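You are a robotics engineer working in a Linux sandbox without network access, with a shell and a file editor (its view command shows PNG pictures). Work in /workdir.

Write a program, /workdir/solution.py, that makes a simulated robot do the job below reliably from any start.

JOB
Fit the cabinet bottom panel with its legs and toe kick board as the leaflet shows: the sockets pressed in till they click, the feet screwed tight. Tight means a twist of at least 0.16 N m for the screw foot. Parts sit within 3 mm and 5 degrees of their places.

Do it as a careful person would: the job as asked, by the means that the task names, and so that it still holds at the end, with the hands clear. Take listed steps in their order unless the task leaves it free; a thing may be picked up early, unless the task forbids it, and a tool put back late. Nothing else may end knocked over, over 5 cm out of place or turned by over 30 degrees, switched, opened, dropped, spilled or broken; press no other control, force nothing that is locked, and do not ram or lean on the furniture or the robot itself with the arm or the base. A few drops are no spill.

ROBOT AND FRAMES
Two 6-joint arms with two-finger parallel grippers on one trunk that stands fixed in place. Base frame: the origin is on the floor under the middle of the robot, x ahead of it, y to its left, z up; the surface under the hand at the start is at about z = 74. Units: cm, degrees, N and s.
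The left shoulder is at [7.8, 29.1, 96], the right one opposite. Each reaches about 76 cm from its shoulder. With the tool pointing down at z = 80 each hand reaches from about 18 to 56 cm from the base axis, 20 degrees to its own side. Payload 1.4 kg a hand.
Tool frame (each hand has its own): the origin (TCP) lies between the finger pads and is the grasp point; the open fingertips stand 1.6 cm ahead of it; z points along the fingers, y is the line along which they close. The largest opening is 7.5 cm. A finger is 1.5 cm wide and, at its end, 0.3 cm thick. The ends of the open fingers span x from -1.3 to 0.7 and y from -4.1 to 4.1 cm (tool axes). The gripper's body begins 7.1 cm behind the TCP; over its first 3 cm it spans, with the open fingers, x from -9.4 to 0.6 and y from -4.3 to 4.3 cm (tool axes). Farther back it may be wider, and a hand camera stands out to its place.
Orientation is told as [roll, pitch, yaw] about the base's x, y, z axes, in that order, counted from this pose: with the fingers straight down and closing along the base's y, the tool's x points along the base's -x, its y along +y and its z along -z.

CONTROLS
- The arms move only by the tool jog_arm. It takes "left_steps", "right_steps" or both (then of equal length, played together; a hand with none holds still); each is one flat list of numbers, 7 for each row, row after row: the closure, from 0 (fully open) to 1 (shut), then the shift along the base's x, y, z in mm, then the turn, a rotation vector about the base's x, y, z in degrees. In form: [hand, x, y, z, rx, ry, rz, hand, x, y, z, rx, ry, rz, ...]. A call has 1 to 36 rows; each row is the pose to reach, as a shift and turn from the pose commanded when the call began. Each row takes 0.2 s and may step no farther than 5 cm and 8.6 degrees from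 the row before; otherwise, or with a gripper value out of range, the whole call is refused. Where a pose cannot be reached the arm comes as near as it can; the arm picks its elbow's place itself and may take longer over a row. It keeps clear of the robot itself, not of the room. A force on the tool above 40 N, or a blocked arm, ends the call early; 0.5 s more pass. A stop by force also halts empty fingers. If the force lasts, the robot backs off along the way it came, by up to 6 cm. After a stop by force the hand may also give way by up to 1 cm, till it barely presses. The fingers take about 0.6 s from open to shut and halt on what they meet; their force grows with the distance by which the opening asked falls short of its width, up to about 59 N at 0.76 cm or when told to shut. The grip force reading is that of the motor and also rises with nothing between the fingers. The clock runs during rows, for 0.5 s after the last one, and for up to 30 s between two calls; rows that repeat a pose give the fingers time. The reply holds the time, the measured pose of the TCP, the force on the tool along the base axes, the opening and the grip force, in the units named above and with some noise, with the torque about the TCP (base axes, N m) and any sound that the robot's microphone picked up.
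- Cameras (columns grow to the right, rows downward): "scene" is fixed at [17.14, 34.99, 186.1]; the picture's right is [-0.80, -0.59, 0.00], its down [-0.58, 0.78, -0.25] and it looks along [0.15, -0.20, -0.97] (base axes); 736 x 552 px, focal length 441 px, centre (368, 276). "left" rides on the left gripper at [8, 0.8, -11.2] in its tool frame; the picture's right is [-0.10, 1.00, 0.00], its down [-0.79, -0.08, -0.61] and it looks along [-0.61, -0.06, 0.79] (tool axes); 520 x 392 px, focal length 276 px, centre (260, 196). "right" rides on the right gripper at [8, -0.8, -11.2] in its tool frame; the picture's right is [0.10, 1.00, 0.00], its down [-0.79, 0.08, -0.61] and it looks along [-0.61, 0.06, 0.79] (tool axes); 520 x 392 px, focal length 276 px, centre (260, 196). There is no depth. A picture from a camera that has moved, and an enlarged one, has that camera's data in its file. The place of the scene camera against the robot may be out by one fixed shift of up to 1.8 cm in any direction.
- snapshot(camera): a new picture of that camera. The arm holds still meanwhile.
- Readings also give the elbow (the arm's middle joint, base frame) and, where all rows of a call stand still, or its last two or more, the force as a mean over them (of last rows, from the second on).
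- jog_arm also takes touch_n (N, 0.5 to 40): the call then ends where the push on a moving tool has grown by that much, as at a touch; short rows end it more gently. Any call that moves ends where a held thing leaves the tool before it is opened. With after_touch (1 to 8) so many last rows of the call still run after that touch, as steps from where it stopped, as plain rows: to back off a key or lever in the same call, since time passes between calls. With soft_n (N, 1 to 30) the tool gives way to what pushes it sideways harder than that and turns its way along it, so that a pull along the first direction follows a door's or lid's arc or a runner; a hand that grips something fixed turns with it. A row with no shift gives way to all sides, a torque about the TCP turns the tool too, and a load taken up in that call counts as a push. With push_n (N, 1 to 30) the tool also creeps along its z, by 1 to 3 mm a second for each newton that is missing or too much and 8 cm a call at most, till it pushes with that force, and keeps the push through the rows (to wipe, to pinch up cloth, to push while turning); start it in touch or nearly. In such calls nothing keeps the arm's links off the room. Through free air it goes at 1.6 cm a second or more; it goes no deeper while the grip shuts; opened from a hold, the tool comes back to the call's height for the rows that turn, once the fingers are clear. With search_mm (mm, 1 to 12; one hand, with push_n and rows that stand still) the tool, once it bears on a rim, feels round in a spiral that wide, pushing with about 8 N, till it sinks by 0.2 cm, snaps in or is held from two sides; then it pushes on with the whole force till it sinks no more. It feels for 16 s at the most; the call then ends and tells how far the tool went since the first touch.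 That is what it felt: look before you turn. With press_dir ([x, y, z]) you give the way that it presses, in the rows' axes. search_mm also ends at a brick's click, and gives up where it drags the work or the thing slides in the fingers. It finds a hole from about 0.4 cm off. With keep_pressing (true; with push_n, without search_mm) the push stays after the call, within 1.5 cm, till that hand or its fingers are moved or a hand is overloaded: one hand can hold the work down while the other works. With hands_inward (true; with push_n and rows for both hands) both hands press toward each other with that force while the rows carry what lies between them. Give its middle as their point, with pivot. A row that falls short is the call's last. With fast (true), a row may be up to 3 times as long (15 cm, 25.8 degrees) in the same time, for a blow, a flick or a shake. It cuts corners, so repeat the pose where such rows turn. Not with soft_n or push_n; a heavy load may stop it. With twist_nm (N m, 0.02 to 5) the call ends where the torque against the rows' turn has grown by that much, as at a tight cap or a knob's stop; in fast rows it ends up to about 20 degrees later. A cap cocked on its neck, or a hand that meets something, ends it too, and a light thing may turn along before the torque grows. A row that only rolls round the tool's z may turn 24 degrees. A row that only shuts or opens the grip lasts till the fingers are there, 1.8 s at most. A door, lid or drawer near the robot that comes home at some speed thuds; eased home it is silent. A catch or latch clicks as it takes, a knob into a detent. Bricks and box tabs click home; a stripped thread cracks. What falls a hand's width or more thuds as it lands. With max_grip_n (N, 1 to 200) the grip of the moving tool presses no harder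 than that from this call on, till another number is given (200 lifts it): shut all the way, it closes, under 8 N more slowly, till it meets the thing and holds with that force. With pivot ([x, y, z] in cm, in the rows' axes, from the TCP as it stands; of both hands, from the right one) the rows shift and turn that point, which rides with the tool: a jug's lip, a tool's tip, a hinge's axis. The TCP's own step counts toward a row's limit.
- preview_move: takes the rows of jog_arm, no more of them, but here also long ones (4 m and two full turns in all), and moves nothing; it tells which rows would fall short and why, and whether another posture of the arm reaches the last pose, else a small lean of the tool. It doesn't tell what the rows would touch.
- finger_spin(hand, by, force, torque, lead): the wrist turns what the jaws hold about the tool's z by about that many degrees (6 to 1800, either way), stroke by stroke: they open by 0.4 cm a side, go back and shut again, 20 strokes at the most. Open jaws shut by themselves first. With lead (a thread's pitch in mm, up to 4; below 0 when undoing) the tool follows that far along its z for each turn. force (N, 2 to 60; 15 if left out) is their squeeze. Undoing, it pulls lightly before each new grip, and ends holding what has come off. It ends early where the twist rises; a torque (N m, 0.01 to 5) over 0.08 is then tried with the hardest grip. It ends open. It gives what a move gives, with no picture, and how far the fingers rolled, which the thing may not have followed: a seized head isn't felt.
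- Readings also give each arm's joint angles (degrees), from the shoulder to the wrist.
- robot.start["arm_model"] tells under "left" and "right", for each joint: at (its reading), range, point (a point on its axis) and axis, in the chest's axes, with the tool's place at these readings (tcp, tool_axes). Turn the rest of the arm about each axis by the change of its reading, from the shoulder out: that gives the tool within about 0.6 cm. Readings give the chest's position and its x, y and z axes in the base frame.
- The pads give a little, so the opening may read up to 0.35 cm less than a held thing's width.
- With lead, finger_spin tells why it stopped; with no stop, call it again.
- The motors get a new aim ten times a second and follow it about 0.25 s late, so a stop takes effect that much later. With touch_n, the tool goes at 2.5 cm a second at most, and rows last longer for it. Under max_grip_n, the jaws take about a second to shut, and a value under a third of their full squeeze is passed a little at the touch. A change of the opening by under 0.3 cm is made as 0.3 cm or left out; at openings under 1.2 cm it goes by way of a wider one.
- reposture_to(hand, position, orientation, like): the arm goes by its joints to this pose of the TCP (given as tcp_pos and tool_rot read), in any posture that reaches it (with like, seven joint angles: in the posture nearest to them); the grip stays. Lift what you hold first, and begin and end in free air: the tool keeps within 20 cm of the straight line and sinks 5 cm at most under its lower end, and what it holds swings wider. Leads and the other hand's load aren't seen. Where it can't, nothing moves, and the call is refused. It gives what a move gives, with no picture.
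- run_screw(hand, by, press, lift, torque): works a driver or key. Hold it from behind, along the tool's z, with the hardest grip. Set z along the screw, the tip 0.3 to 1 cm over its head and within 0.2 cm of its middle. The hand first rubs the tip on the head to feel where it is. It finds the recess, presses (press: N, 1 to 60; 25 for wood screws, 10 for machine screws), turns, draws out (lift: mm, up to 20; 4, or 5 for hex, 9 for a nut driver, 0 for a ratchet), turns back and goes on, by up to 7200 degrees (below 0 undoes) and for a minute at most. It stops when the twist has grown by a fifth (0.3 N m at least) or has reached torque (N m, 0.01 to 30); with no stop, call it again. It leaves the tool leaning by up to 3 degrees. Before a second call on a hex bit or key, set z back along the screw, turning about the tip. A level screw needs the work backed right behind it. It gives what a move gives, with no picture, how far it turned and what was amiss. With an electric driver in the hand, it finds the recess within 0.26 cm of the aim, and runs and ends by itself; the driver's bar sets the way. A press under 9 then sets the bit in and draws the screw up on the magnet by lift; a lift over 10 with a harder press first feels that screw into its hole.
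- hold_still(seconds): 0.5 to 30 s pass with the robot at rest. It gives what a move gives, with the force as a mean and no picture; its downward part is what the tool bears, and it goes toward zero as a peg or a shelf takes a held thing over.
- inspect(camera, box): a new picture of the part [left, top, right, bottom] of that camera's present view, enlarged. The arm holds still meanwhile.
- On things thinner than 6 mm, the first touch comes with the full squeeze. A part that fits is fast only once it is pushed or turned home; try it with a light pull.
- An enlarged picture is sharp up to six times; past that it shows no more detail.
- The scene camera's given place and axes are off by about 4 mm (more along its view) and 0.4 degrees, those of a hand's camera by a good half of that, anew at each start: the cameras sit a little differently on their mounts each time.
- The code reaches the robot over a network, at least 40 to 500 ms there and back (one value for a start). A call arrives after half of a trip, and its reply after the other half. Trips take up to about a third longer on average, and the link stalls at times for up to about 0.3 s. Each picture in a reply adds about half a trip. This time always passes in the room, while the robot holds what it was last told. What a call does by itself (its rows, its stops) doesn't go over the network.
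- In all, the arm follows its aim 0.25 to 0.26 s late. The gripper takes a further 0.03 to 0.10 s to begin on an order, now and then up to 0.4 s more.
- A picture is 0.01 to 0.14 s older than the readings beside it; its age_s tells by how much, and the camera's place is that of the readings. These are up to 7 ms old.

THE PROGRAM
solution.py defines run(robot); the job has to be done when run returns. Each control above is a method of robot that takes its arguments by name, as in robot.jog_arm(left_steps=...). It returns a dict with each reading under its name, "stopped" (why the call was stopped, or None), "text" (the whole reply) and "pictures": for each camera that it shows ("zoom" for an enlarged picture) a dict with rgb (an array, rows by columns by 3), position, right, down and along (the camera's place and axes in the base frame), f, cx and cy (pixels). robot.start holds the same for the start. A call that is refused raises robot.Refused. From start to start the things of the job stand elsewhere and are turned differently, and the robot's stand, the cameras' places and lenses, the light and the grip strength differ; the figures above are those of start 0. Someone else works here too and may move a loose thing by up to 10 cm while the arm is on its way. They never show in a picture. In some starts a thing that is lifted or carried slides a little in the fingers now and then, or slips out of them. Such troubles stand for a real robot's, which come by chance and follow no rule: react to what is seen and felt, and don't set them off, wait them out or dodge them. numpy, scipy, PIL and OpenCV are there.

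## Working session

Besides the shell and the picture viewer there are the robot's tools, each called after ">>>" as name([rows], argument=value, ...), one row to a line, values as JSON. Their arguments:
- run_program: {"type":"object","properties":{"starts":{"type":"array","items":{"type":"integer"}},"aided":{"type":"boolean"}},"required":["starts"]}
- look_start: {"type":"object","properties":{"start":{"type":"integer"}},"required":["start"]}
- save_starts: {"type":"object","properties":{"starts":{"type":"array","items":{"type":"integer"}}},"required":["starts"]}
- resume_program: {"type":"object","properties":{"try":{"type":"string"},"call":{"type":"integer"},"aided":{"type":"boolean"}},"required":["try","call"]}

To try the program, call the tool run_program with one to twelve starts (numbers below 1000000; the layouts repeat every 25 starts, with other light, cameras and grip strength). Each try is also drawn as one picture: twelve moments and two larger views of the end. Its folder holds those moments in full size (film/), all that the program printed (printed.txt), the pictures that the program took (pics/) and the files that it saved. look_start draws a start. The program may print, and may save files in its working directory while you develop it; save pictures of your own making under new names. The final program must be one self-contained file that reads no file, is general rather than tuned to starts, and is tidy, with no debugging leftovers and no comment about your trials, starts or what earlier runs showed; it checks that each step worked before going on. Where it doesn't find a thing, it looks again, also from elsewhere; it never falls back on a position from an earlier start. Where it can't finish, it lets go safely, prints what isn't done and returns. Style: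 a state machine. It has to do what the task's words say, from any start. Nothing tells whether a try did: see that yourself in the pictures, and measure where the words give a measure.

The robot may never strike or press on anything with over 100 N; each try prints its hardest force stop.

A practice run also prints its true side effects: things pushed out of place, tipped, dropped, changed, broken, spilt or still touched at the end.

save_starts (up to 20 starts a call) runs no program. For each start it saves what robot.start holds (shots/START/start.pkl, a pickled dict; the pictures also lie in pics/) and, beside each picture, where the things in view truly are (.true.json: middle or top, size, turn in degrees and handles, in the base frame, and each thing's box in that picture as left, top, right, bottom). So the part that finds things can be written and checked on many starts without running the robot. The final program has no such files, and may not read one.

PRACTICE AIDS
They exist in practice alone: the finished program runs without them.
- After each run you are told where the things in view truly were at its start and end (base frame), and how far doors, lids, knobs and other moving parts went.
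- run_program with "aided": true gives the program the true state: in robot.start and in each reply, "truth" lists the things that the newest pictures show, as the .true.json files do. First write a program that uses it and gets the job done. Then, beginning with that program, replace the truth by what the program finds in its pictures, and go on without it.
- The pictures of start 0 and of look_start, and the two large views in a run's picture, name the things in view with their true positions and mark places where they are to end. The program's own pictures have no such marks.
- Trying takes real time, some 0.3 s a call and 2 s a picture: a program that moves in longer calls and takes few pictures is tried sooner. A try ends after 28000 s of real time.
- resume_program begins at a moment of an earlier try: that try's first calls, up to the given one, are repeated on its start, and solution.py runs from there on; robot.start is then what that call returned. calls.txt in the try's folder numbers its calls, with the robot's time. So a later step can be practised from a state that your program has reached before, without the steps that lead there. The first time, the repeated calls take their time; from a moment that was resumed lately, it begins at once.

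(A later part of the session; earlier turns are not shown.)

```bash
cd /workdir; cat src/40_arm.py; cat dev/x2.py
```

```text
# ---------------------------------------------------------------- the arms

FINGERS_DOWN = np.diag([-1.0, 1.0, -1.0])
JOINT_LOW = np.array([-148, -88, 18, -88, 2, -118.0])
JOINT_HIGH = np.array([173, 118, 175, 88, 178, 118.0])
JOINT_POINTS = np.array([[0, 0, 0], [2, 0, 0], [2, 0, 26.4], [26.5, 0, 32.4], [26.5, 0, 25], [26.5, 0, 25]])
STIFFNESS = np.radians([80, 80, 80, 10, 10, 10])        # N m per degree
DEAD_BAND = 0.28                                        # degrees that friction holds a joint off its aim
FULL_OPENING = 7.5
# What the readings miss: joint offsets, give of the links (degrees per N m), place of the base, camera mount.
ERROR_MEAN = np.r_[np.zeros(6), 0.07, 0.07, 0.07, 0.55, 0.7, 0.6, np.zeros(12)]
ERROR_SPREAD = np.r_[[2.0] * 6, 0.01, 0.1, 0.1, 0.3, 0.3, 0.01, [1.5] * 3, 0.2, 0.2, 0.6, [0.04] * 3, [0.25] * 3]


class Setback(Exception):
    """A step did not go as planned."""


def tool_axes(heading, tilt=0):
    """Fingers down, then swung out by tilt toward the heading."""
    return rot_about('z', heading) @ rot_about('y', -np.asarray(tilt)) @ FINGERS_DOWN


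def shoulder(side):
    return np.array([6.0, 30.0 * side, 96.0])


def joints_for(side, tools):
    """The six joint angles that bring the tool to each pose; out of reach the elbow is straight."""
    wrist = (tools @ [-4.4, 0, -16.63, 1])[..., :3] - shoulder(side)
    ahead, fingers = unit(wrist * [1, 1, 0]), tools[..., :3, 2]
    across = np.cross(UP, ahead)
    pitch = np.arctan2((fingers * ahead).sum(-1), fingers[..., 2]) % (2 * np.pi)
    out, up = (wrist * ahead).sum(-1) - 2 - 7.4 * np.sin(pitch), wrist[..., 2] - 7.4 * np.cos(pitch)
    upper, fore, reach = 26.4, np.hypot(24.5, 6), np.hypot(out, up)
    raised = np.arccos(np.clip((upper ** 2 + reach ** 2 - fore ** 2) / (2 * upper * reach), -1, 1))
    bent = np.arccos(np.clip((upper ** 2 + fore ** 2 - reach ** 2) / (2 * upper * fore), -1, 1))
    lift, elbow = np.pi / 2 - np.arctan2(up, out) - raised, np.pi - bent + np.arctan2(6, 24.5)
    hinge = np.cross(np.sin(pitch)[..., None] * ahead + np.cos(pitch)[..., None] * UP, across)
    back = -tools[..., :3, 0]
    roll = np.arctan2(-(np.cross(hinge, back) * fingers).sum(-1), (hinge * back).sum(-1))
    swing = np.arcsin(np.clip((fingers * across).sum(-1), -1, 1))
    return np.degrees(np.stack([-side * np.arctan2(wrist[..., 1], wrist[..., 0]), lift, elbow,
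                                pitch - lift - elbow, np.pi / 2 + side * swing, side * roll], -1))


def joint_margin(joints):
    return np.minimum(joints - JOINT_LOW, JOINT_HIGH - joints).min(-1)


def linkage(side, joints):
    """The tool's pose, and a point and the direction of each joint's axis."""
    axes = np.array([[0, 0, -side], [0, 1, 0], [0, 1, 0], [0, 1, 0], [side, 0, 0], [0, 0, side]], float)
    frame, points, directions = pose(shoulder(side)), [], []
    for point, axis, turned in zip(JOINT_POINTS, axes, rot(axes * (joints - [0, 0, 90, 90, 90, 0])[:, None])):
        points.append(apply(frame, point))
        directions.append(frame[:3, :3] @ axis)
        frame = frame @ pose(point - turned @ point, turned)
    return frame @ pose([22.1, 0, 8.37], FINGERS_DOWN), np.array(points), np.array(directions)


def jacobian(side, joints, point):
    """Joint torques (N m) for each unit of force (N) at a point and of torque."""
    _, points, directions = linkage(side, joints)
    return np.c_[np.cross(directions, point - points) / 100, directions]


def weight_torques(side, joints):
    tool, points, directions = linkage(side, joints)
    links = [((points[1] + points[2]) / 2, 1.2, 1), ((points[2] + points[3]) / 2, 0.9, 2),
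             (points[4], 0.4, 3), (apply(tool, [-4, 0, -10]), 0.7, 5)]
    return sum((np.cross(middle - points, -0.0981 * mass * UP) * directions).sum(1) * (np.arange(6) <= last)
               for middle, mass, last in links)


def true_tool(side, joints, errors, load=0.0):
    """Where the tool really is at these joint readings, while the joints bear down with load (N m)."""
    bent = joints + errors[:6] + errors[6:12] * (weight_torques(side, joints) - load)
    return nudged(np.eye(4), errors[12:18]) @ linkage(side, bent)[0]


class Arm:
    """One arm with its gripper and camera: knows its true pose and moves it."""

    def __init__(self, robot, name):
        self.robot, self.name, self.side = robot, name, 1 if name == 'left' else -1
        self.errors, self.mount, self.white = ERROR_MEAN.copy(), np.eye(4), None
        self.closure, self.bias, self.parked, self.heard = 0.0, np.zeros(6), False, ''
        self.take(robot.start)
        self.aim = self.joints

    def take(self, reply):
        axes = Rotation.from_euler('xyz', reply[self.name + '_tool_rot'], degrees=True).as_matrix() @ FINGERS_DOWN
        self.reading = pose(reply[self.name + '_tcp_pos'], axes)
        self.joints = joints_for(self.side, self.reading)
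        self.width = reply[self.name + '_grip_width']
        self.heard += reply['text'].lower()
        if reply.get('stopped'):
            wrench = np.r_[reply[self.name + '_contact_force'], reply[self.name + '_wrist_torque']]
            self.aim = self.joints - jacobian(self.side, self.joints, self.reading[:3, 3]) @ wrench / STIFFNESS

    @property
    def load(self):
        """The torques with which the joints press on something, beyond their friction."""
        lag = self.aim - self.joints
        return STIFFNESS * (lag - np.clip(lag, -DEAD_BAND, DEAD_BAND))

    @property
    def tool(self):
        return true_tool(self.side, self.joints, self.errors, self.load)

    def pressing(self):
        """The force with which the tool presses down, reckoned from shoulder and elbow."""
        slopes = jacobian(self.side, self.joints, self.reading[:3, 3])
        return -np.linalg.lstsq(slopes[:, :3], self.load, rcond=None)[0][2]

    def joints_near(self, tools):
        """The joint readings for tool poses, but for the give of the links."""
        return joints_for(self.side, inv(nudged(np.eye(4), self.errors[12:18])) @ tools) - self.errors[:6]

    def joints_at(self, tool):
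        """The joint readings at which the tool really has this pose."""
        joints = self.joints_near(tool)
        return joints - self.errors[6:12] * weight_torques(self.side, joints)

    def aim_for(self, tool, force=(0, 0, 0), point=None):
        """The joint aims at which the tool has this pose while it presses with a force at a point."""
        joints = self.joints_at(tool)
        torques = jacobian(self.side, joints + self.errors[:6], tool[:3, 3] if point is None else point)[:, :3] @ force
        return joints + torques * (1 / STIFFNESS + self.errors[6:12])

    def play(self, aims, **options):
        """Runs through joint aims, a row each; returns why it was stopped, if it was."""
        self.parked = False
        poses = [linkage(self.side, aim)[0] for aim in [self.aim, *aims]]
        done = 0
        while done < len(aims):
            rows = [np.zeros(6)]
            for tool in poses[done + 1:done + 37]:
                row = step_between(poses[done], tool)
                if len(rows) > 1 and (norm(row[3:]) > 170 or norm(row[3:] - rows[-1][3:]) > 8.5):
                    break
                rows.append(row)
            steps = [float(x) for row in rows[1:] for x in (self.closure, *10 * row[:3], *row[3:])]
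            reply = self.robot.jog_arm(**{self.name + '_steps': steps}, **options)
            done += len(rows) - 1
            self.aim = aims[done - 1]
            self.take(reply)
            if reply['stopped']:
                return reply['stopped']
        return None

    def paced(self, path, speed=4.0, turning=7.0):
        """Rows along a path of joint aims from the present one, eased at both ends."""
        path = np.array([self.aim, *path])
        fine = np.concatenate([np.linspace(a, b, int(abs(b - a).max() / 4) + 2)[1:] for a, b in zip(path, path[1:])])
        fine = np.r_[path[:1], fine]
        poses = [linkage(self.side, joints)[0] for joints in fine]
        steps = np.array([step_between(a, b) for a, b in zip(poses, poses[1:])])
        length = np.r_[0, np.cumsum(np.maximum(norm(steps[:, :3]) / speed, norm(steps[:, 3:]) / turning) + 1e-6)]
        count = int(np.ceil(length[-1] + 0.9))
        strides = np.minimum(1, 0.55 * np.minimum(np.arange(count) + 1, count - np.arange(count)))
        marks = np.cumsum(strides) / strides.sum() * length[-1]
        return list(np.stack([np.interp(marks, length, column) for column in fine.T], -1))

    def follow(self, path, speed=4.0):
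        """Moves through free air along joint readings, the last of them landed with friction allowed for."""
        before = path[-2] if len(path) > 1 else self.joints
        last = path[-1] + self.bias + DEAD_BAND * np.clip((path[-1] - before) / 0.05, -1, 1)
        stopped = self.play(self.paced([*path[:-1], last], speed))
        if stopped:
            raise Setback(f'the {self.name} arm was stopped: {stopped}')

    def line(self, *tools, speed=2.0):
        """Moves the tool along straight lines."""
        path = []
        for start, end in zip([self.tool, *tools], tools):
            step = step_between(start, end)
            count = int(max(norm(step[:3]) / 2, norm(step[3:]) / 10)) + 1
            path += [self.joints_at(nudged(start, step * (k + 1) / count)) for k in range(count)]
        self.follow(path, speed)

    def settle(self, tool, within=0.08, point=(0, 0, 0)):
        """Corrects the last move till a point that rides with the tool is within that distance of its aim."""
        wanted = self.joints_at(tool)
        for _ in range(4):
            if norm(apply(self.tool, point) - apply(tool, point)) < within:
                break
            self.follow([wanted])
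            self.bias = np.clip(self.bias + 0.6 * (wanted - self.joints), -1.0, 1.0)

    def open_to(self, width):
        self.closure = float(np.clip(1 - width / FULL_OPENING, 0, 1))

    def work_fingers(self, width, **options):
        self.open_to(width)
        self.play([self.aim] * 2, **options)

    def park(self):
        """Swings out to the side, where the scene camera sees past the arm."""
        tool = pose([8, 55 * self.side, 100], tool_axes(85 * self.side))
        self.aim = joints_for(self.side, tool)
        self.take(self.robot.reposture_to(hand=self.name, position=[float(x) for x in tool[:3, 3]],
                                          orientation=[0, 0, 85 * self.side],
                                          like=[float(x) for x in np.insert(self.aim, 2, 0)]))
        self.parked = True

    def view_of(self, picture):
        """A picture of the hand's camera with its true pose, and the gripper marked as hiding things."""
        tool = self.tool
        view = View(picture, self.white, tool @ nudged(np.eye(4), self.errors[18:]) @ self.mount @ inv(self.reading))
        grow = int(0.2 * view.pixels_per_cm(tool[:3, 3]))
        view.hidden = view.mask([(fingertips(self.width), tool)], grow // 2 + 1) | view.mask([(gripper_body(self.width), tool)], grow * 2)
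        return view

    def look(self):
        return self.view_of(self.robot.snapshot(camera=self.name)['pictures'][self.name])
def run(robot):
    robot=Spy(robot); arms=[Arm(robot,n) for n in('left','right')]; rng=np.random.default_rng(1); D=[]; t0=time.time()
    for a in arms: a.park()
    for a,p,hd,tl in [(arms[0],[40,15,90],-20,10),(arms[1],[52,-5,90],30,40)]:
        q0=joints_for(a.side,pose(p,tool_axes(hd,tl))); a.follow([q0])
        def go(tag,aims,w=None):
            a.play(aims); r=robot.last; D.append((a.name,tag,np.array(aims),a.joints,w,np.r_[r[a.name+'_contact_force'],r[a.name+'_wrist_torque']],weight_torques(a.side,a.joints)))
        go('hold',[a.aim])
        for n in (1,4):
            for k in range(10):
                go('ramp%d'%n,list(np.linspace(a.aim,q0+rng.uniform(-.9,.9,6),n+1)[1:]))
                if k%2: go('hold',[a.aim])
        for name,seq in [('d1',[.7,-.6,.5,-.4,.3,-.2,.1,0]),('d2',[.6,-.4,.2,0]),('d3',[.9,-.7,.5,-.3,0])]:
            for k in range(6):
                w=q0+rng.uniform(-.5,.5,6); go(name,[w+x for x in seq],w)
                if k%3==0: go('hold',[a.aim],w)
        pic=robot.snapshot(camera=a.name)['pictures'][a.name]; debug((inv(a.reading)@View(pic).frame).round(4).tolist())
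        a.follow([joints_for(a.side,pose([8,55*a.side,100],tool_axes(85*a.side)))])
    stash('D',D); debug('real',time.time()-t0)
```

```bash
cd /workdir; cat src/30_vision.py src/50_plan.py src/60_survey.py
```

```text
# ---------------------------------------------------------------- pictures

Fit = namedtuple('Fit', 'frame information support cover score')


class View:
    """One picture, the pose of its camera, and the colour that white has in it."""

    def __init__(self, picture, white=None, correction=np.eye(4)):
        axes = np.array([picture['right'], picture['down'], picture['along']], float).T
        self.frame = correction @ pose(picture['position'], Rotation.from_matrix(axes).as_matrix())
        self.focal, self.centre = picture['f'], np.array([picture['cx'], picture['cy']], float)
        self.rgb = np.asarray(picture['rgb'], np.float32)
        self.white = white
        self.hidden = np.zeros(self.rgb.shape[:2], np.uint8)
        self._colours = {}

    @property
    def eye(self):
        return self.frame[:3, 3]

    def project(self, points):
        local = (np.asarray(points, float) - self.eye) @ self.frame[:3, :3]
        return self.centre + self.focal * local[..., :2] / np.maximum(local[..., 2:], 0.5)

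    def lift(self, pixels, height):
        """Where the rays through these pixels pass a height."""
        flat = (np.asarray(pixels, float) - self.centre) / self.focal
        rays = flat @ self.frame[:3, :2].T + self.frame[:3, 2]
        return self.eye + rays * (height - self.eye[2]) / np.minimum(rays[..., 2:], -1e-3)

    def pixels_per_cm(self, point):
        return self.focal / max((point - self.eye) @ self.frame[:3, 2], 1.0)

    def shows(self, points, border=0):
        pixels = self.project(points)
        return ((pixels > border) & (pixels < np.array(self.hidden.shape[::-1]) - border)).all(-1)

    def colour(self, name):
        """For each pixel, how much it looks like the named material."""
        if name not in self._colours:
            smooth = (cv2.GaussianBlur(self.rgb, (0, 0), 0.8) + 3) / (self.white + 3)
            red, green, blue = np.log(smooth).transpose(2, 0, 1)
            self._colours[name] = COLOURS[name](smooth.mean(-1), red - green, blue - green).astype(np.float32)
        return self._colours[name]

    def polygon(self, points, origin=(0, 0)):
        return cv2.convexHull(np.clip((self.project(points) - origin - 0.5) * 16, -1e6, 1e6).astype(np.int32))

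    def paint(self, mask, shape, frame, origin=(0, 0)):
        """Marks what the shape covers in a mask whose corner lies at origin."""
        for solid in shape.solids:
            layer = cv2.fillConvexPoly(np.zeros_like(mask), self.polygon(apply(frame, solid.corners), origin), 1, shift=4)
            for hole in solid.holes:
                if hole.low[0, 2] <= solid.low[0, 2]:
                    near, far = (cv2.fillConvexPoly(np.zeros_like(mask), self.polygon(apply(frame, rim), origin), 1, shift=4)
                                 for rim in (hole.high, hole.low))
                    layer[near & far > 0] = 0
            mask |= layer
        return mask

    def mask(self, things, grow=2):
        """The pixels that the robot or one of these (shape, pose) pairs hides."""
        mask = np.zeros_like(self.hidden)
        for shape, frame in things:
            if self.shows(apply(frame, shape.corners), -100).any():
                self.paint(mask, shape, frame)
        return cv2.dilate(mask, np.ones((2 * grow + 1,) * 2, np.uint8)) | self.hidden


COLOURS = {
    'white': lambda light, red, blue: ramp(light, 0.42, 0.6) * ramp(blue, -0.22, -0.12) * ramp(red, 0.2, 0.12),
    'black': lambda light, red, blue: ramp(light, 0.42, 0.3) * ramp(red - blue - 0.5 * ramp(light, 0.3, 0.08), 0.42, 0.22),
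    'orange': lambda light, red, blue: ramp(red, 0.33, 0.48) * ramp(blue, -0.4, -0.6),
    'grey': lambda light, red, blue: ramp(red - blue, 0.3, 0.1) * ramp(light, 0.12, 0.22) * ramp(light, 0.85, 0.7),
    'brown': lambda light, red, blue: ramp(red, 0.22, 0.32) * ramp(light, 0.45, 0.33) * ramp(blue, -0.65, -0.5),
    'pink': lambda light, red, blue: ramp(red + 0.6 * blue, 0.02, 0.09) * ramp(light, 0.25, 0.35) * ramp(red, 0.45, 0.38),
}


def sample(image, pixels):
    return map_coordinates(image, [pixels[..., 1] - 0.5, pixels[..., 0] - 0.5], order=1, mode='nearest')


def template(view, shape, frame):
    """The pixels that a shape covers, those in a band round it, and the corner of both."""
    band = max(2, round(0.25 * view.pixels_per_cm(apply(frame, shape.middle))))
    pixels = np.clip(view.project(apply(frame, shape.corners)), -400, 1100)
    origin = np.floor(pixels.min(0)).astype(int) - band - 1
    size = np.ceil(pixels.max(0)).astype(int) + band + 1 - origin
    inside = view.paint(np.zeros(size[::-1], np.uint8), shape, frame, origin)
    around = cv2.dilate(inside, cv2.getStructuringElement(cv2.MORPH_ELLIPSE, (2 * band + 1,) * 2)) - inside
    return inside.astype(np.float32), around.astype(np.float32), origin


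def match(view, shape, frame, reach, hidden):
    """Slides a shape's outline over the picture, up to reach (cm) each way: best score and shift in pixels."""
    inside, around, origin = template(view, shape, frame)
    reach = int(reach * view.pixels_per_cm(apply(frame, shape.middle)))
    size = tuple(int(n) + 2 * reach for n in inside.shape[::-1])
    cut = np.float32([[1, 0, reach - origin[0]], [0, 1, reach - origin[1]]])
    free = cv2.warpAffine((1 - hidden).astype(np.float32), cut, size, flags=cv2.INTER_NEAREST)
    colour = cv2.warpAffine(view.colour(shape.colour), cut, size, flags=cv2.INTER_NEAREST) * free
    inner, outer = (cv2.matchTemplate(colour, kernel, cv2.TM_CCORR)
                    / (0.9 * cv2.matchTemplate(free, kernel, cv2.TM_CCORR) + 0.1 * kernel.sum() + 1e-6)
                    for kernel in (inside, around))
    _, best, _, at = cv2.minMaxLoc(inner - 0.8 * outer)
    return best, np.array(at) - reach


def slid(view, shape, frame, shift):
    """The pose, moved at its height so that its picture moves by shift."""
    middle = apply(frame, shape.middle)
    return shifted(frame, view.lift(view.project(middle) + shift, middle[2]) - middle)


def find_edges(view, shape, frame, reach, hidden):
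    """Pairs the shape's visible edge points with the steps in the picture near them."""
    points, outward, outline = shape.seen_from(apply(inv(frame), view.eye))
    pixels = view.project(apply(frame, points))
    normals = unit(view.project(apply(frame, points + 0.01 * outward)) - pixels)
    usable = view.shows(apply(frame, points), 3) & (sample(hidden, pixels) == 0)
    cover = usable[outline].mean() if outline.any() else 0.0
    points, outline, pixels, normals = points[usable], outline[usable], pixels[usable], normals[usable]
    steps = np.arange(-reach - 2, reach + 2.1, 0.5)
    line = pixels[:, None] + steps[:, None] * normals[:, None]
    along = 0.7 * normals[:, None, ::-1] * [1, -1]
    profile = np.stack([sample(view.rgb[..., c], line + along) + sample(view.rgb[..., c], line - along)
                        for c in range(3)], -1) / 2
    slope = norm(profile[:, 5:-3] - profile[:, 3:-5]) / view.white.mean()
    own = sample(view.colour(shape.colour), line)
    before, after = own[:, :-8], own[:, 8:]
    fitting = np.where(outline[:, None], np.clip(before - after, 0, 1) + 0.15 * before, before * after)
    peak = (slope >= np.roll(slope, 1, 1)) & (slope >= np.roll(slope, -1, 1))
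    peak[:, [0, -1]] = False
    merit = np.sqrt(slope) * fitting * peak * np.exp(-0.5 * (steps[4:-4] / reach) ** 2) * (sample(hidden, line[:, 4:-4]) == 0)
    row, best = np.arange(len(points)), np.clip(merit.argmax(1), 1, merit.shape[1] - 2)
    left, mid, right = (slope[row, best + k] for k in (-1, 0, 1))
    offset = steps[4:-4][best] + 0.5 * np.clip(0.5 * (left - right) / (left - 2 * mid + right - 1e-9), -1, 1)
    weight = ramp(mid, 0.015, 0.15) * ramp(fitting[row, best], 0.05, 0.4) * (merit[row, best] > 0)
    return points, pixels + offset[:, None] * normals, normals, weight, outline, cover


def fit(view, shape, frame, spread, hidden=None, reach=0.5, axes=np.eye(3), expected=None):
    """Moves a pose till the shape's edges lie on those of the picture.

    spread: how far the pose may lie from the expected one, along and about the given axes.
    """
    hidden = view.hidden if hidden is None else hidden
    centred = pose(shape.middle)
    expected = (frame if expected is None else expected) @ centred
    both = np.kron(np.eye(2), axes)
    prior = both @ np.diag(1 / np.square(spread)) @ both.T
    scale = view.pixels_per_cm(apply(frame, shape.middle))
    reaches = np.round(np.geomspace(max(reach * scale, 3), 2, 5 if reach * scale > 5 else 3))
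    for pixels in reaches:
        points, found, normals, strength, outline, cover = find_edges(view, shape, frame, pixels, hidden)
        if strength.sum() < 6:
            return Fit(frame, np.zeros((6, 6)), 0.0, cover, 0.0)
        tolerance = 0.22 * pixels
        for _ in range(4):
            world, middle = apply(frame, points), frame @ centred
            at = view.project(world)
            miss = ((found - at) * normals).sum(1)
            local = np.c_[normals * view.focal, -(normals * (at - view.centre)).sum(1)]
            pull = local @ view.frame[:3, :3].T / ((world - view.eye) @ view.frame[:3, 2])[:, None]
            slopes = np.c_[pull, np.radians(np.cross(world - middle[:3, 3], pull))]
            weight = strength / (1 + (miss / tolerance) ** 2) / tolerance ** 2 * min(1, 60 / strength.sum())
            information = slopes.T @ (slopes * weight[:, None])
            step = np.linalg.solve(information + prior, slopes.T @ (weight * miss) - prior @ step_between(expected, middle))
            frame = nudged(middle, step) @ inv(centred)
    good = (abs(miss) < max(0.8, 0.06 * scale)) & (strength > 0.3)
    support = good[outline].mean() if outline.any() else 0.0
    return Fit(frame, information, support, cover, match(view, shape, frame, 0, hidden)[0])


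# ---------------------------------------------------------------- planning

Move = namedtuple('Move', 'arm grip width target final cost')
Obstacles = namedtuple('Obstacles', 'supports others')
BACK_OFF = 6.0
FINGER_PLAY = 1.8
REGRIP_COST = 4.0


def hand_points(width):
    """Centres and radii of balls that cover the hand, in the tool frame."""
    balls = []
    for z, back, thick in [(1.5, -0.6, 0.3), (0.6, -1.3, 0.45), (-0.5, -2.1, 0.65), (-1.5, -2.9, 0.9),
                           (-2.6, -4.0, 1.3), (-3.6, -5.4, 1.8), (-4.6, -7.4, 2.2), (-5.6, -9.4, 2.5)]:
        for x, side, out in itertools.product(np.linspace(0.6, back, int((0.6 - back) / 1.4) + 2), (1, -1), (0, thick)):
            balls.append([x, side * (width / 2 + out), z, 0.4 * (z < -3)])
    balls += [[x, y, -7.6, 1.5] for x in np.linspace(-8.4, -0.4, 5) for y in np.linspace(-3.4, 3.4, 4)]
    balls += [[-4.4, 0, z, 3.6] for z in (-11, -14, -17)] + [[-8.5, 0, -9.8, 2], [8.4, 0, -12.1, 2.6]]
    balls += [[x, 0, -12.1, 1.2] for x in (0, 1.7, 3.4, 5.1)]
    balls = np.array(balls)
    return balls[:, :3], balls[:, 3]


def arm_points(side, joints):
    """Centres and radii of balls that cover the wrist and forearm."""
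    swing, lift = np.radians(-side * joints[..., :1]), np.radians(joints[..., 1:2])
    fore = lift + np.radians(joints[..., 2:3])
    pitch = fore + np.radians(joints[..., 3:4])
    ahead = np.concatenate([np.cos(swing), np.sin(swing), 0 * swing], -1)

    def way(angle):
        return np.sin(angle) * ahead + np.cos(angle) * UP

    elbow = shoulder(side) + 2 * ahead + 26.4 * way(lift)
    bend = elbow + 24.5 * way(fore) + 6 * way(fore - np.pi / 2)
    motor = bend + 7.4 * way(pitch) + 6 * way(pitch - np.pi / 2)
    return np.stack([motor, bend, 0.75 * bend + 0.25 * elbow, (bend + elbow) / 2], -2), np.full(4, 4.8)


def clearance(points, radii, things, table=False):
    """The least gap, up to 3 cm, between each set of balls and the things."""
    flat, sizes = points.reshape(-1, 3), np.broadcast_to(radii, points.shape[:-1]).ravel()
    gaps = np.minimum(flat[:, 2] - TABLE_Z - sizes, 3.0) if table else np.full(len(flat), 3.0)
    low, high = (flat - sizes[:, None]).min(0) - 3, (flat + sizes[:, None]).max(0) + 3
    for shape, frame in things:
        corners = apply(frame, shape.corners)
        if (corners.min(0) < high).all() and (corners.max(0) > low).all():
            local = apply(inv(frame), flat)
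            near = np.flatnonzero((abs(local - shape.middle) - shape.size / 2).max(1) - sizes < 3)
            for solid in shape.solids:
                gap = (local[near] @ solid.normals.T - solid.offsets).max(1) - sizes[near]
                gaps[near] = np.minimum(gaps[near], gap)
    return gaps.reshape(points.shape[:-1]).min(-1)


def robot_points(side, tools, width):
    """The balls of hand and arm for each tool pose."""
    hand, hand_radii = hand_points(width)
    arm, arm_radii = arm_points(side, joints_for(side, tools))
    return np.concatenate([apply(tools, hand), arm], -2), np.r_[hand_radii, arm_radii]


def backed_off(tools, share=1.0):
    return pose(share * UP) @ tools @ pose([0, 0, -share * BACK_OFF])


def grips_of(kind, frame):
    """Tool poses in the part's frame, with the width and the cost of each."""
    level = np.degrees(np.arctan2(frame[2, 1], frame[2, 0]))
    tools, widths, costs = [], [], []
    for hold in kind.holds:
        headings = hold.headings or level + np.arange(0, 360, 15)
        axes = tool_axes(*(grid.ravel() for grid in np.meshgrid(headings, np.arange(-180, 180, 7.5))))
        pad = np.array([hold.pad[0], 0, hold.pad[1]])
        drop = -(axes[:, 2] @ (np.array([[0.6, 0, 1.6], [-0.6, 0, 1.5]]) - pad).T).min(1)
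        height = np.maximum(hold.height, hold.floor + drop)
        tools.append(pose(height[:, None] * UP + [hold.along, 0, 0] - axes @ pad, axes))
        widths.append(np.full(len(axes), hold.width))
        costs.append(np.full(len(axes), hold.cost))
    tools, widths, costs = map(np.concatenate, (tools, widths, costs))
    free = np.zeros(len(tools), bool)
    for width in set(widths):
        points = apply(tools[widths == width], hand_points(width + 0.3)[0])
        free[widths == width] = clearance(points, hand_points(width)[1], [(kind.shape, np.eye(4))]) > 0.05
    return tools[free], widths[free], costs[free]


def posture_costs(arm, tools, rise):
    """How awkward it is to work at each tool pose; infinite where the arm can't."""
    costs = np.full(tools.shape[:-2], np.inf)
    lowest = apply(tools, [[0, 2, 1.5], [0, -2, 1.5], [-9.4, 0, -4.7], [10, 0, -11]])[..., 2].min(-1)
    able = (tools[..., 2, 2] < -0.25) & (abs(tools[..., 2, 1]) < 0.65) & (lowest > TABLE_Z)
    tools = tools[able]
    margin = np.min([joint_margin(arm.joints_near(at)) for at in (tools, shifted(tools, rise * UP), backed_off(tools))], 0)
    tilt = np.degrees(np.arccos(-tools[:, 2, 2].clip(-1, 1)))
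    outward = np.degrees(np.arcsin(-tools[:, 2, 0]))
    costs[able] = np.where(margin > 4, (tilt / 50) ** 2 + 3 * ramp(margin, 22, 4) ** 2 + 4 * tools[:, 2, 1] ** 2
                           + 0.5 * ramp(outward, 15, -15), np.inf)
    return costs


def crowding_costs(arm, tools, widths, rise, obstacles):
    """What it costs to come so near to other things at each tool pose; infinite where the hand would hit them."""
    costs = np.zeros(len(tools))
    for width in set(widths):
        at = tools[widths == width]
        opened = np.stack([at, backed_off(at, 0.33), backed_off(at, 0.67), backed_off(at)], 1)
        shut = np.stack([at, shifted(at, 0.5 * rise * UP), shifted(at, rise * UP)], 1)
        (wide, radii), (narrow, _) = robot_points(arm.side, opened, width + FINGER_PLAY), robot_points(arm.side, shut, width)
        points = np.concatenate([wide, narrow], 1)
        under = clearance(points, radii, obstacles.supports, table=True).min(1)
        beside = clearance(points, radii, obstacles.others).min(1)
        costs[widths == width] = np.where((under > 0.05) & (beside > 0.15), 3 * ramp(beside, 1.6, 0.15) ** 2, np.inf)
    return costs


def choose_move(arms, kind, start, seats, stops, obstacles, held=None, shunned=()):
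    """The next carry of a part: to one of its seats, or to a stop from which another grip gets it further.

    stops() gives poses at which it may be set down, and their costs.  held: the Move whose grip already holds it.
    """
    grips, widths, grip_costs = grips_of(kind, start)
    if held:
        grips, widths, grip_costs = np.r_[grips, [held.grip]], np.r_[widths, held.width], np.r_[grip_costs, 0]
    owner = np.repeat(np.arange(len(arms)), len(grips))
    grips, widths, grip_costs = np.tile(grips, (len(arms), 1, 1)), np.tile(widths, len(arms)), np.tile(grip_costs, len(arms))

    def postures(frames, rise):
        return np.concatenate([posture_costs(arm, frames @ grips[owner == k, None], rise) for k, arm in enumerate(arms)])

    def with_crowding(costs, frame, rise, rows):
        for k, arm in enumerate(arms):
            mine = rows & (owner == k) & np.isfinite(costs)
            if mine.any():
                costs[mine] += crowding_costs(arm, frame @ grips[mine], widths[mine], rise, obstacles)
        return costs

    every = np.ones(len(grips), bool)
    if held:
        taking = np.full(len(grips), np.inf)
        taking[np.flatnonzero(owner == arms.index(held.arm))[-1]] = 0
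    else:
        taking = with_crowding(postures(start[None], 3.0)[:, 0], start, 3.0, every) + grip_costs
        for tool in shunned:
            taking += 3 * (norm((start @ grips)[:, :3, :3] - tool[:3, :3]).sum(1) < 0.9)
    seating = np.stack([with_crowding(1.5 * postures(seat[None], kind.rise)[:, 0], seat, kind.rise, every) for seat in seats], 1)
    finishing = seating.min(1) + grip_costs
    row = np.argmin(taking + finishing)
    best = Move(arms[owner[row]], grips[row], widths[row], seats[seating[row].argmin()], True, (taking + finishing)[row])
    if best.cost > REGRIP_COST + 2 and np.isfinite(taking).any() and np.isfinite(finishing).any():
        frames, stop_costs = stops()
        stopping = 0.5 * (postures(frames, 3.0) + grip_costs[:, None])
        unchecked = np.ones(len(frames), bool)
        while len(frames):
            rest, chain = finishing, []
            for _ in range(3):
                onward = stopping + rest[:, None]
                putting = stopping + onward.min(0) + stop_costs + REGRIP_COST
                rest = putting.min(1)
                chain.insert(0, (putting.argmin(1), onward.argmin(0)))
                if np.isfinite(taking + rest).any():
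                    break
            row = first = np.argmin(taking + rest)
            if not (taking + rest)[first] < best.cost:
                break
            visited = []
            for put, take in chain:
                visited.append(put[row])
                row = take[put[row]]
            if not unchecked[visited].any():
                return Move(arms[owner[first]], grips[first], widths[first], frames[visited[0]], False, (taking + rest)[first])
            for stop in {stop for stop in visited if unchecked[stop]}:
                useful = np.isfinite(taking) | np.isfinite(finishing) | (len(chain) > 1)
                stopping[:, stop] = np.where(useful, with_crowding(stopping[:, stop], frames[stop], 3.0, useful), np.inf)
                unchecked[stop] = False
    return best if np.isfinite(best.cost) else None


def route(arm, tool, obstacles, load=None):
    """Joint readings that take the tool to a pose over whatever is in the way; load: points that ride with it."""
    start, end = arm.joints, arm.joints_at(tool)
    share = np.linspace(0, 1, 25)[:, None]
    width, best = max(arm.width, FULL_OPENING * (1 - arm.closure)), None
    for lift, fold, wait in [(0, 0, 0), (5, 0, 0), (9, 0, 0.1), (14, 0, 0.15), (16, 12, 0.15), (22, 5, 0.2), (30, 25, 0.2), (35, 10, 0.25)]:
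        onward = ramp(share, wait, 1 - wait)
        bump = np.sin(np.pi / 2 * ramp(np.minimum(share, 1 - share), 0, 0.3))
        path = np.clip(start + onward * (end - start) + bump * [0, -lift, fold, lift - fold, 0, 0], JOINT_LOW - 2, JOINT_HIGH)
        tools = np.array([true_tool(arm.side, joints, arm.errors) for joints in path])
        points, radii = robot_points(arm.side, tools, width)
        if load is not None:
            points, radii = np.concatenate([points, apply(tools, load)], 1), np.r_[radii, np.zeros(len(load))]
        gaps = clearance(points, radii, obstacles.supports + obstacles.others, table=True)
        travelled = np.minimum(norm(points - points[0]).max(1), norm(points - points[-1]).max(1))
        wanted = np.minimum(2.5, np.minimum(gaps[0], gaps[-1]) - 0.1 + 0.25 * travelled)
        short = np.maximum(wanted - gaps, 0).max()
        if best is None or short < best[0] - 0.1:
            best = short, path
        if short < 0.1:
            break
    return list(best[1][1:-1]) + [end]


# ---------------------------------------------------------------- finding things

ON_TABLE = [1, 1, 0.15, 0.5, 0.5, 8]


def upright(frame, height):
    return pose([*frame[:2, 3], height], rot_about('z', yaw_of(frame)))


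def best_match(view, shape, frames, reach, hidden):
    """The best fitting of several poses, slid to where it fits, and its score."""
    matches = [match(view, shape, frame, reach, hidden) for frame in frames]
    best = int(np.argmax([score for score, _ in matches]))
    return slid(view, shape, frames[best], matches[best][1]), matches[best][0]


def turned(shape, frame, angles):
    """The pose turned about the upright through the shape's middle."""
    middle = pose(apply(frame, shape.middle))
    return [middle @ turn('z', angle) @ inv(middle) @ frame for angle in angles]


def white_in(view, panel):
    """The colour of the panel's face."""
    points = np.array(list(itertools.product(np.arange(-7, 7), np.arange(-10, 10), [0])))
    points = apply(panel, points)
    pixels = view.project(points[view.shows(points, 2)])
    pixels = pixels[sample(view.hidden, pixels) == 0]
    return np.array([np.percentile(sample(view.rgb[..., c], pixels), 60) for c in range(3)])


class SceneCamera:
    """The fixed camera; the panel tells its height and what is white."""

    def __init__(self, robot):
        self.robot, self.correction, self.white, self.wide = robot, np.eye(4), None, None

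    def look(self):
        self.wide = View(self.robot.snapshot(camera='scene')['pictures']['scene'], self.white, self.correction)
        return self.wide

    def zoom(self, point, span):
        """An enlarged picture about span (cm) high round a point."""
        size = np.array(self.wide.hidden.shape[::-1])
        half = size / 2 * np.clip(span * self.wide.pixels_per_cm(point) / size[1], 1 / 6, 1)
        middle = np.clip(self.wide.project(point), half, size - half)
        box = [int(round(edge)) for edge in np.r_[middle - half, middle + half]]
        return View(self.robot.inspect(camera='scene', box=box)['pictures']['zoom'], self.white, self.correction)

    def find_panel(self):
        """The panel's pose, or None."""
        view = self.look()
        grid = np.stack(np.meshgrid(np.arange(10, 85, 0.5), np.arange(-60, 60, 0.5), [PANEL_Z], indexing='ij'), -1)[:, :, 0]
        blue = sample(view.rgb[..., 2], view.project(grid))
        contrast = cv2.blur(blue, (60, 44)) - cv2.blur(blue, (72, 56))
        panel = pose(grid[np.unravel_index(contrast.argmax(), contrast.shape)])
        self.white = white_in(view, panel)
        view = self.zoom(panel[:3, 3], 48)
        panel, _ = best_match(view, PANEL, turned(PANEL, panel, range(-20, 21, 4)), 3, view.hidden)
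        found = max((fit(view, PANEL, frame, [2, 2, 1.5, 0.4, 0.4, 5], reach=1.0) for frame in turned(PANEL, panel, (0, 180))),
                    key=lambda result: result.support)
        if found.support < 0.5:
            return None
        middle = found.frame[:3, 3]
        self.correction = shifted(self.correction, (middle - view.eye) * (PANEL_Z - middle[2]) / (middle - view.eye)[2])
        return upright(pose(view.lift(view.project(middle), PANEL_Z), found.frame[:3, :3]), PANEL_Z)


def camera_in_tool(side):
    along, right = np.array([-0.61, -0.06 * side, 0.79]), np.array([-0.1 * side, 1, 0])
    return pose([8, 0.8 * side, -11.2], Rotation.from_matrix(np.array([right, np.cross(along, right), along]).T).as_matrix())


def viewpoints(arm, point, distances, obstacles, lowest):
    """Free tool poses from which the hand's camera looks at a point, just past the fingertips."""
    heading, tilt, roll, distance = np.array(list(itertools.product(range(-180, 180, 15), range(-15, 70, 10), (-20, 0, 20), distances))).T
    axes = tool_axes(heading, tilt) @ rot_about('x', roll)
    camera = camera_in_tool(arm.side)
    tools = pose(point - (axes @ (camera[:3, 3] + distance[:, None] * (camera[:3, :3] @ unit(np.array([0, -0.25, 1]))))[..., None])[..., 0], axes)
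    tools = tools[(tools[:, 2, 3] > lowest) & (joint_margin(arm.joints_near(tools)) > 15)]
    if len(tools):
        tools = tools[clearance(*robot_points(arm.side, tools, FULL_OPENING), obstacles.supports + obstacles.others, table=True) > 2.9]
    return tools


def calibration_poses(arm, panel, obstacles, count=6):
    """Views of the panel that tell the most about the arm's errors, in an order that keeps the way short."""
    tools = viewpoints(arm, panel[:3, 3], (26, 33), obstacles, TABLE_Z + 15)
    tools = tools[::len(tools) // 150 + 1]
    joints, slopes = arm.joints_near(tools), []
    for tool, angles in zip(tools, joints):
        turning = jacobian(arm.side, angles, panel[:3, 3]).T * np.c_[[np.radians(100) / 0.06] * 3 + [1 / 0.12] * 3]
        shifting = np.r_[np.eye(3) / 0.06, np.zeros((3, 3))]
        slopes.append(np.c_[turning, turning * weight_torques(arm.side, angles), shifting] * ERROR_SPREAD[:15])
    known, chosen = np.eye(15), []
    for _ in range(count):
        chosen.append(max(set(range(len(tools))) - set(chosen), key=lambda k: np.linalg.slogdet(known + slopes[k].T @ slopes[k])[1]))
        known = known + slopes[chosen[-1]].T @ slopes[chosen[-1]]
    order = min(itertools.permutations(chosen), key=lambda order: abs(np.diff([arm.joints, *joints[list(order)]], axis=0)).max(1).sum())
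    return tools[list(order)]


def calibrate(arm, panel, obstacles, things):
    """Fits the arm's errors and its camera's mount to several views of the panel and of its own fingertips."""
    sightings, mounts = [], []

    def misses(errors):
        parts = [(errors - ERROR_MEAN) / ERROR_SPREAD]
        for joints, seen, weight in sightings:
            frame = true_tool(arm.side, joints, errors) @ nudged(np.eye(4), errors[18:]) @ arm.mount @ seen
            parts.append(weight @ step_between(panel, frame))
        return np.concatenate(parts)

    for tool in calibration_poses(arm, panel, obstacles):
        arm.follow(route(arm, tool, obstacles))
        view, tool = arm.look(), arm.tool
        if not sightings:
            arm.white = view.white = white_in(view, panel)
        hidden = view.mask(things, 5)
        guess, _ = best_match(view, PANEL, turned(PANEL, panel, range(-6, 7, 3)), 4 if len(sightings) < 3 else 2, hidden)
        found = fit(view, PANEL, guess, [2, 2, 1.5, 3, 3, 4], hidden, reach=1.6)
        roots = cv2.dilate(view.paint(np.zeros_like(hidden), gripper_body(arm.width), tool), np.ones((13, 13), np.uint8))
        tips = fit(view, fingertips(arm.width), tool, [0.3, 0.3, 0.3, 0.2, 0.2, 0.2], roots, 0.5, tool[:3, :3])
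        debug('cal', arm.name, arm.joints, step_between(panel, found.frame), '%.2f %.2f' % (found.support, tips.support), step_between(np.eye(4), inv(tips.frame) @ tool))
        if found.support > 0.5:
            spread = np.linalg.inv(found.information + 1e-3 * np.eye(6)) + np.diag([0.04] * 3 + [0.1] * 3) ** 2
            correction = tool @ nudged(np.eye(4), arm.errors[18:]) @ arm.mount
            sightings.append((arm.joints, inv(correction) @ found.frame, np.linalg.cholesky(np.linalg.inv(spread)).T))
        if tips.support > 0.75:
            mounts.append(step_between(np.eye(4), inv(tips.frame) @ tool @ nudged(np.eye(4), arm.errors[18:]) @ arm.mount))
            arm.mount = nudged(np.eye(4), np.median(mounts, 0))
        arm.errors = least_squares(misses, arm.errors, x_scale=ERROR_SPREAD, loss='soft_l1', f_scale=2, max_nfev=8).x
    debug('errors', arm.errors, np.median(mounts, 0), misses(arm.errors)[24:].reshape(-1, 6))
    return len(sightings) >= 4
```

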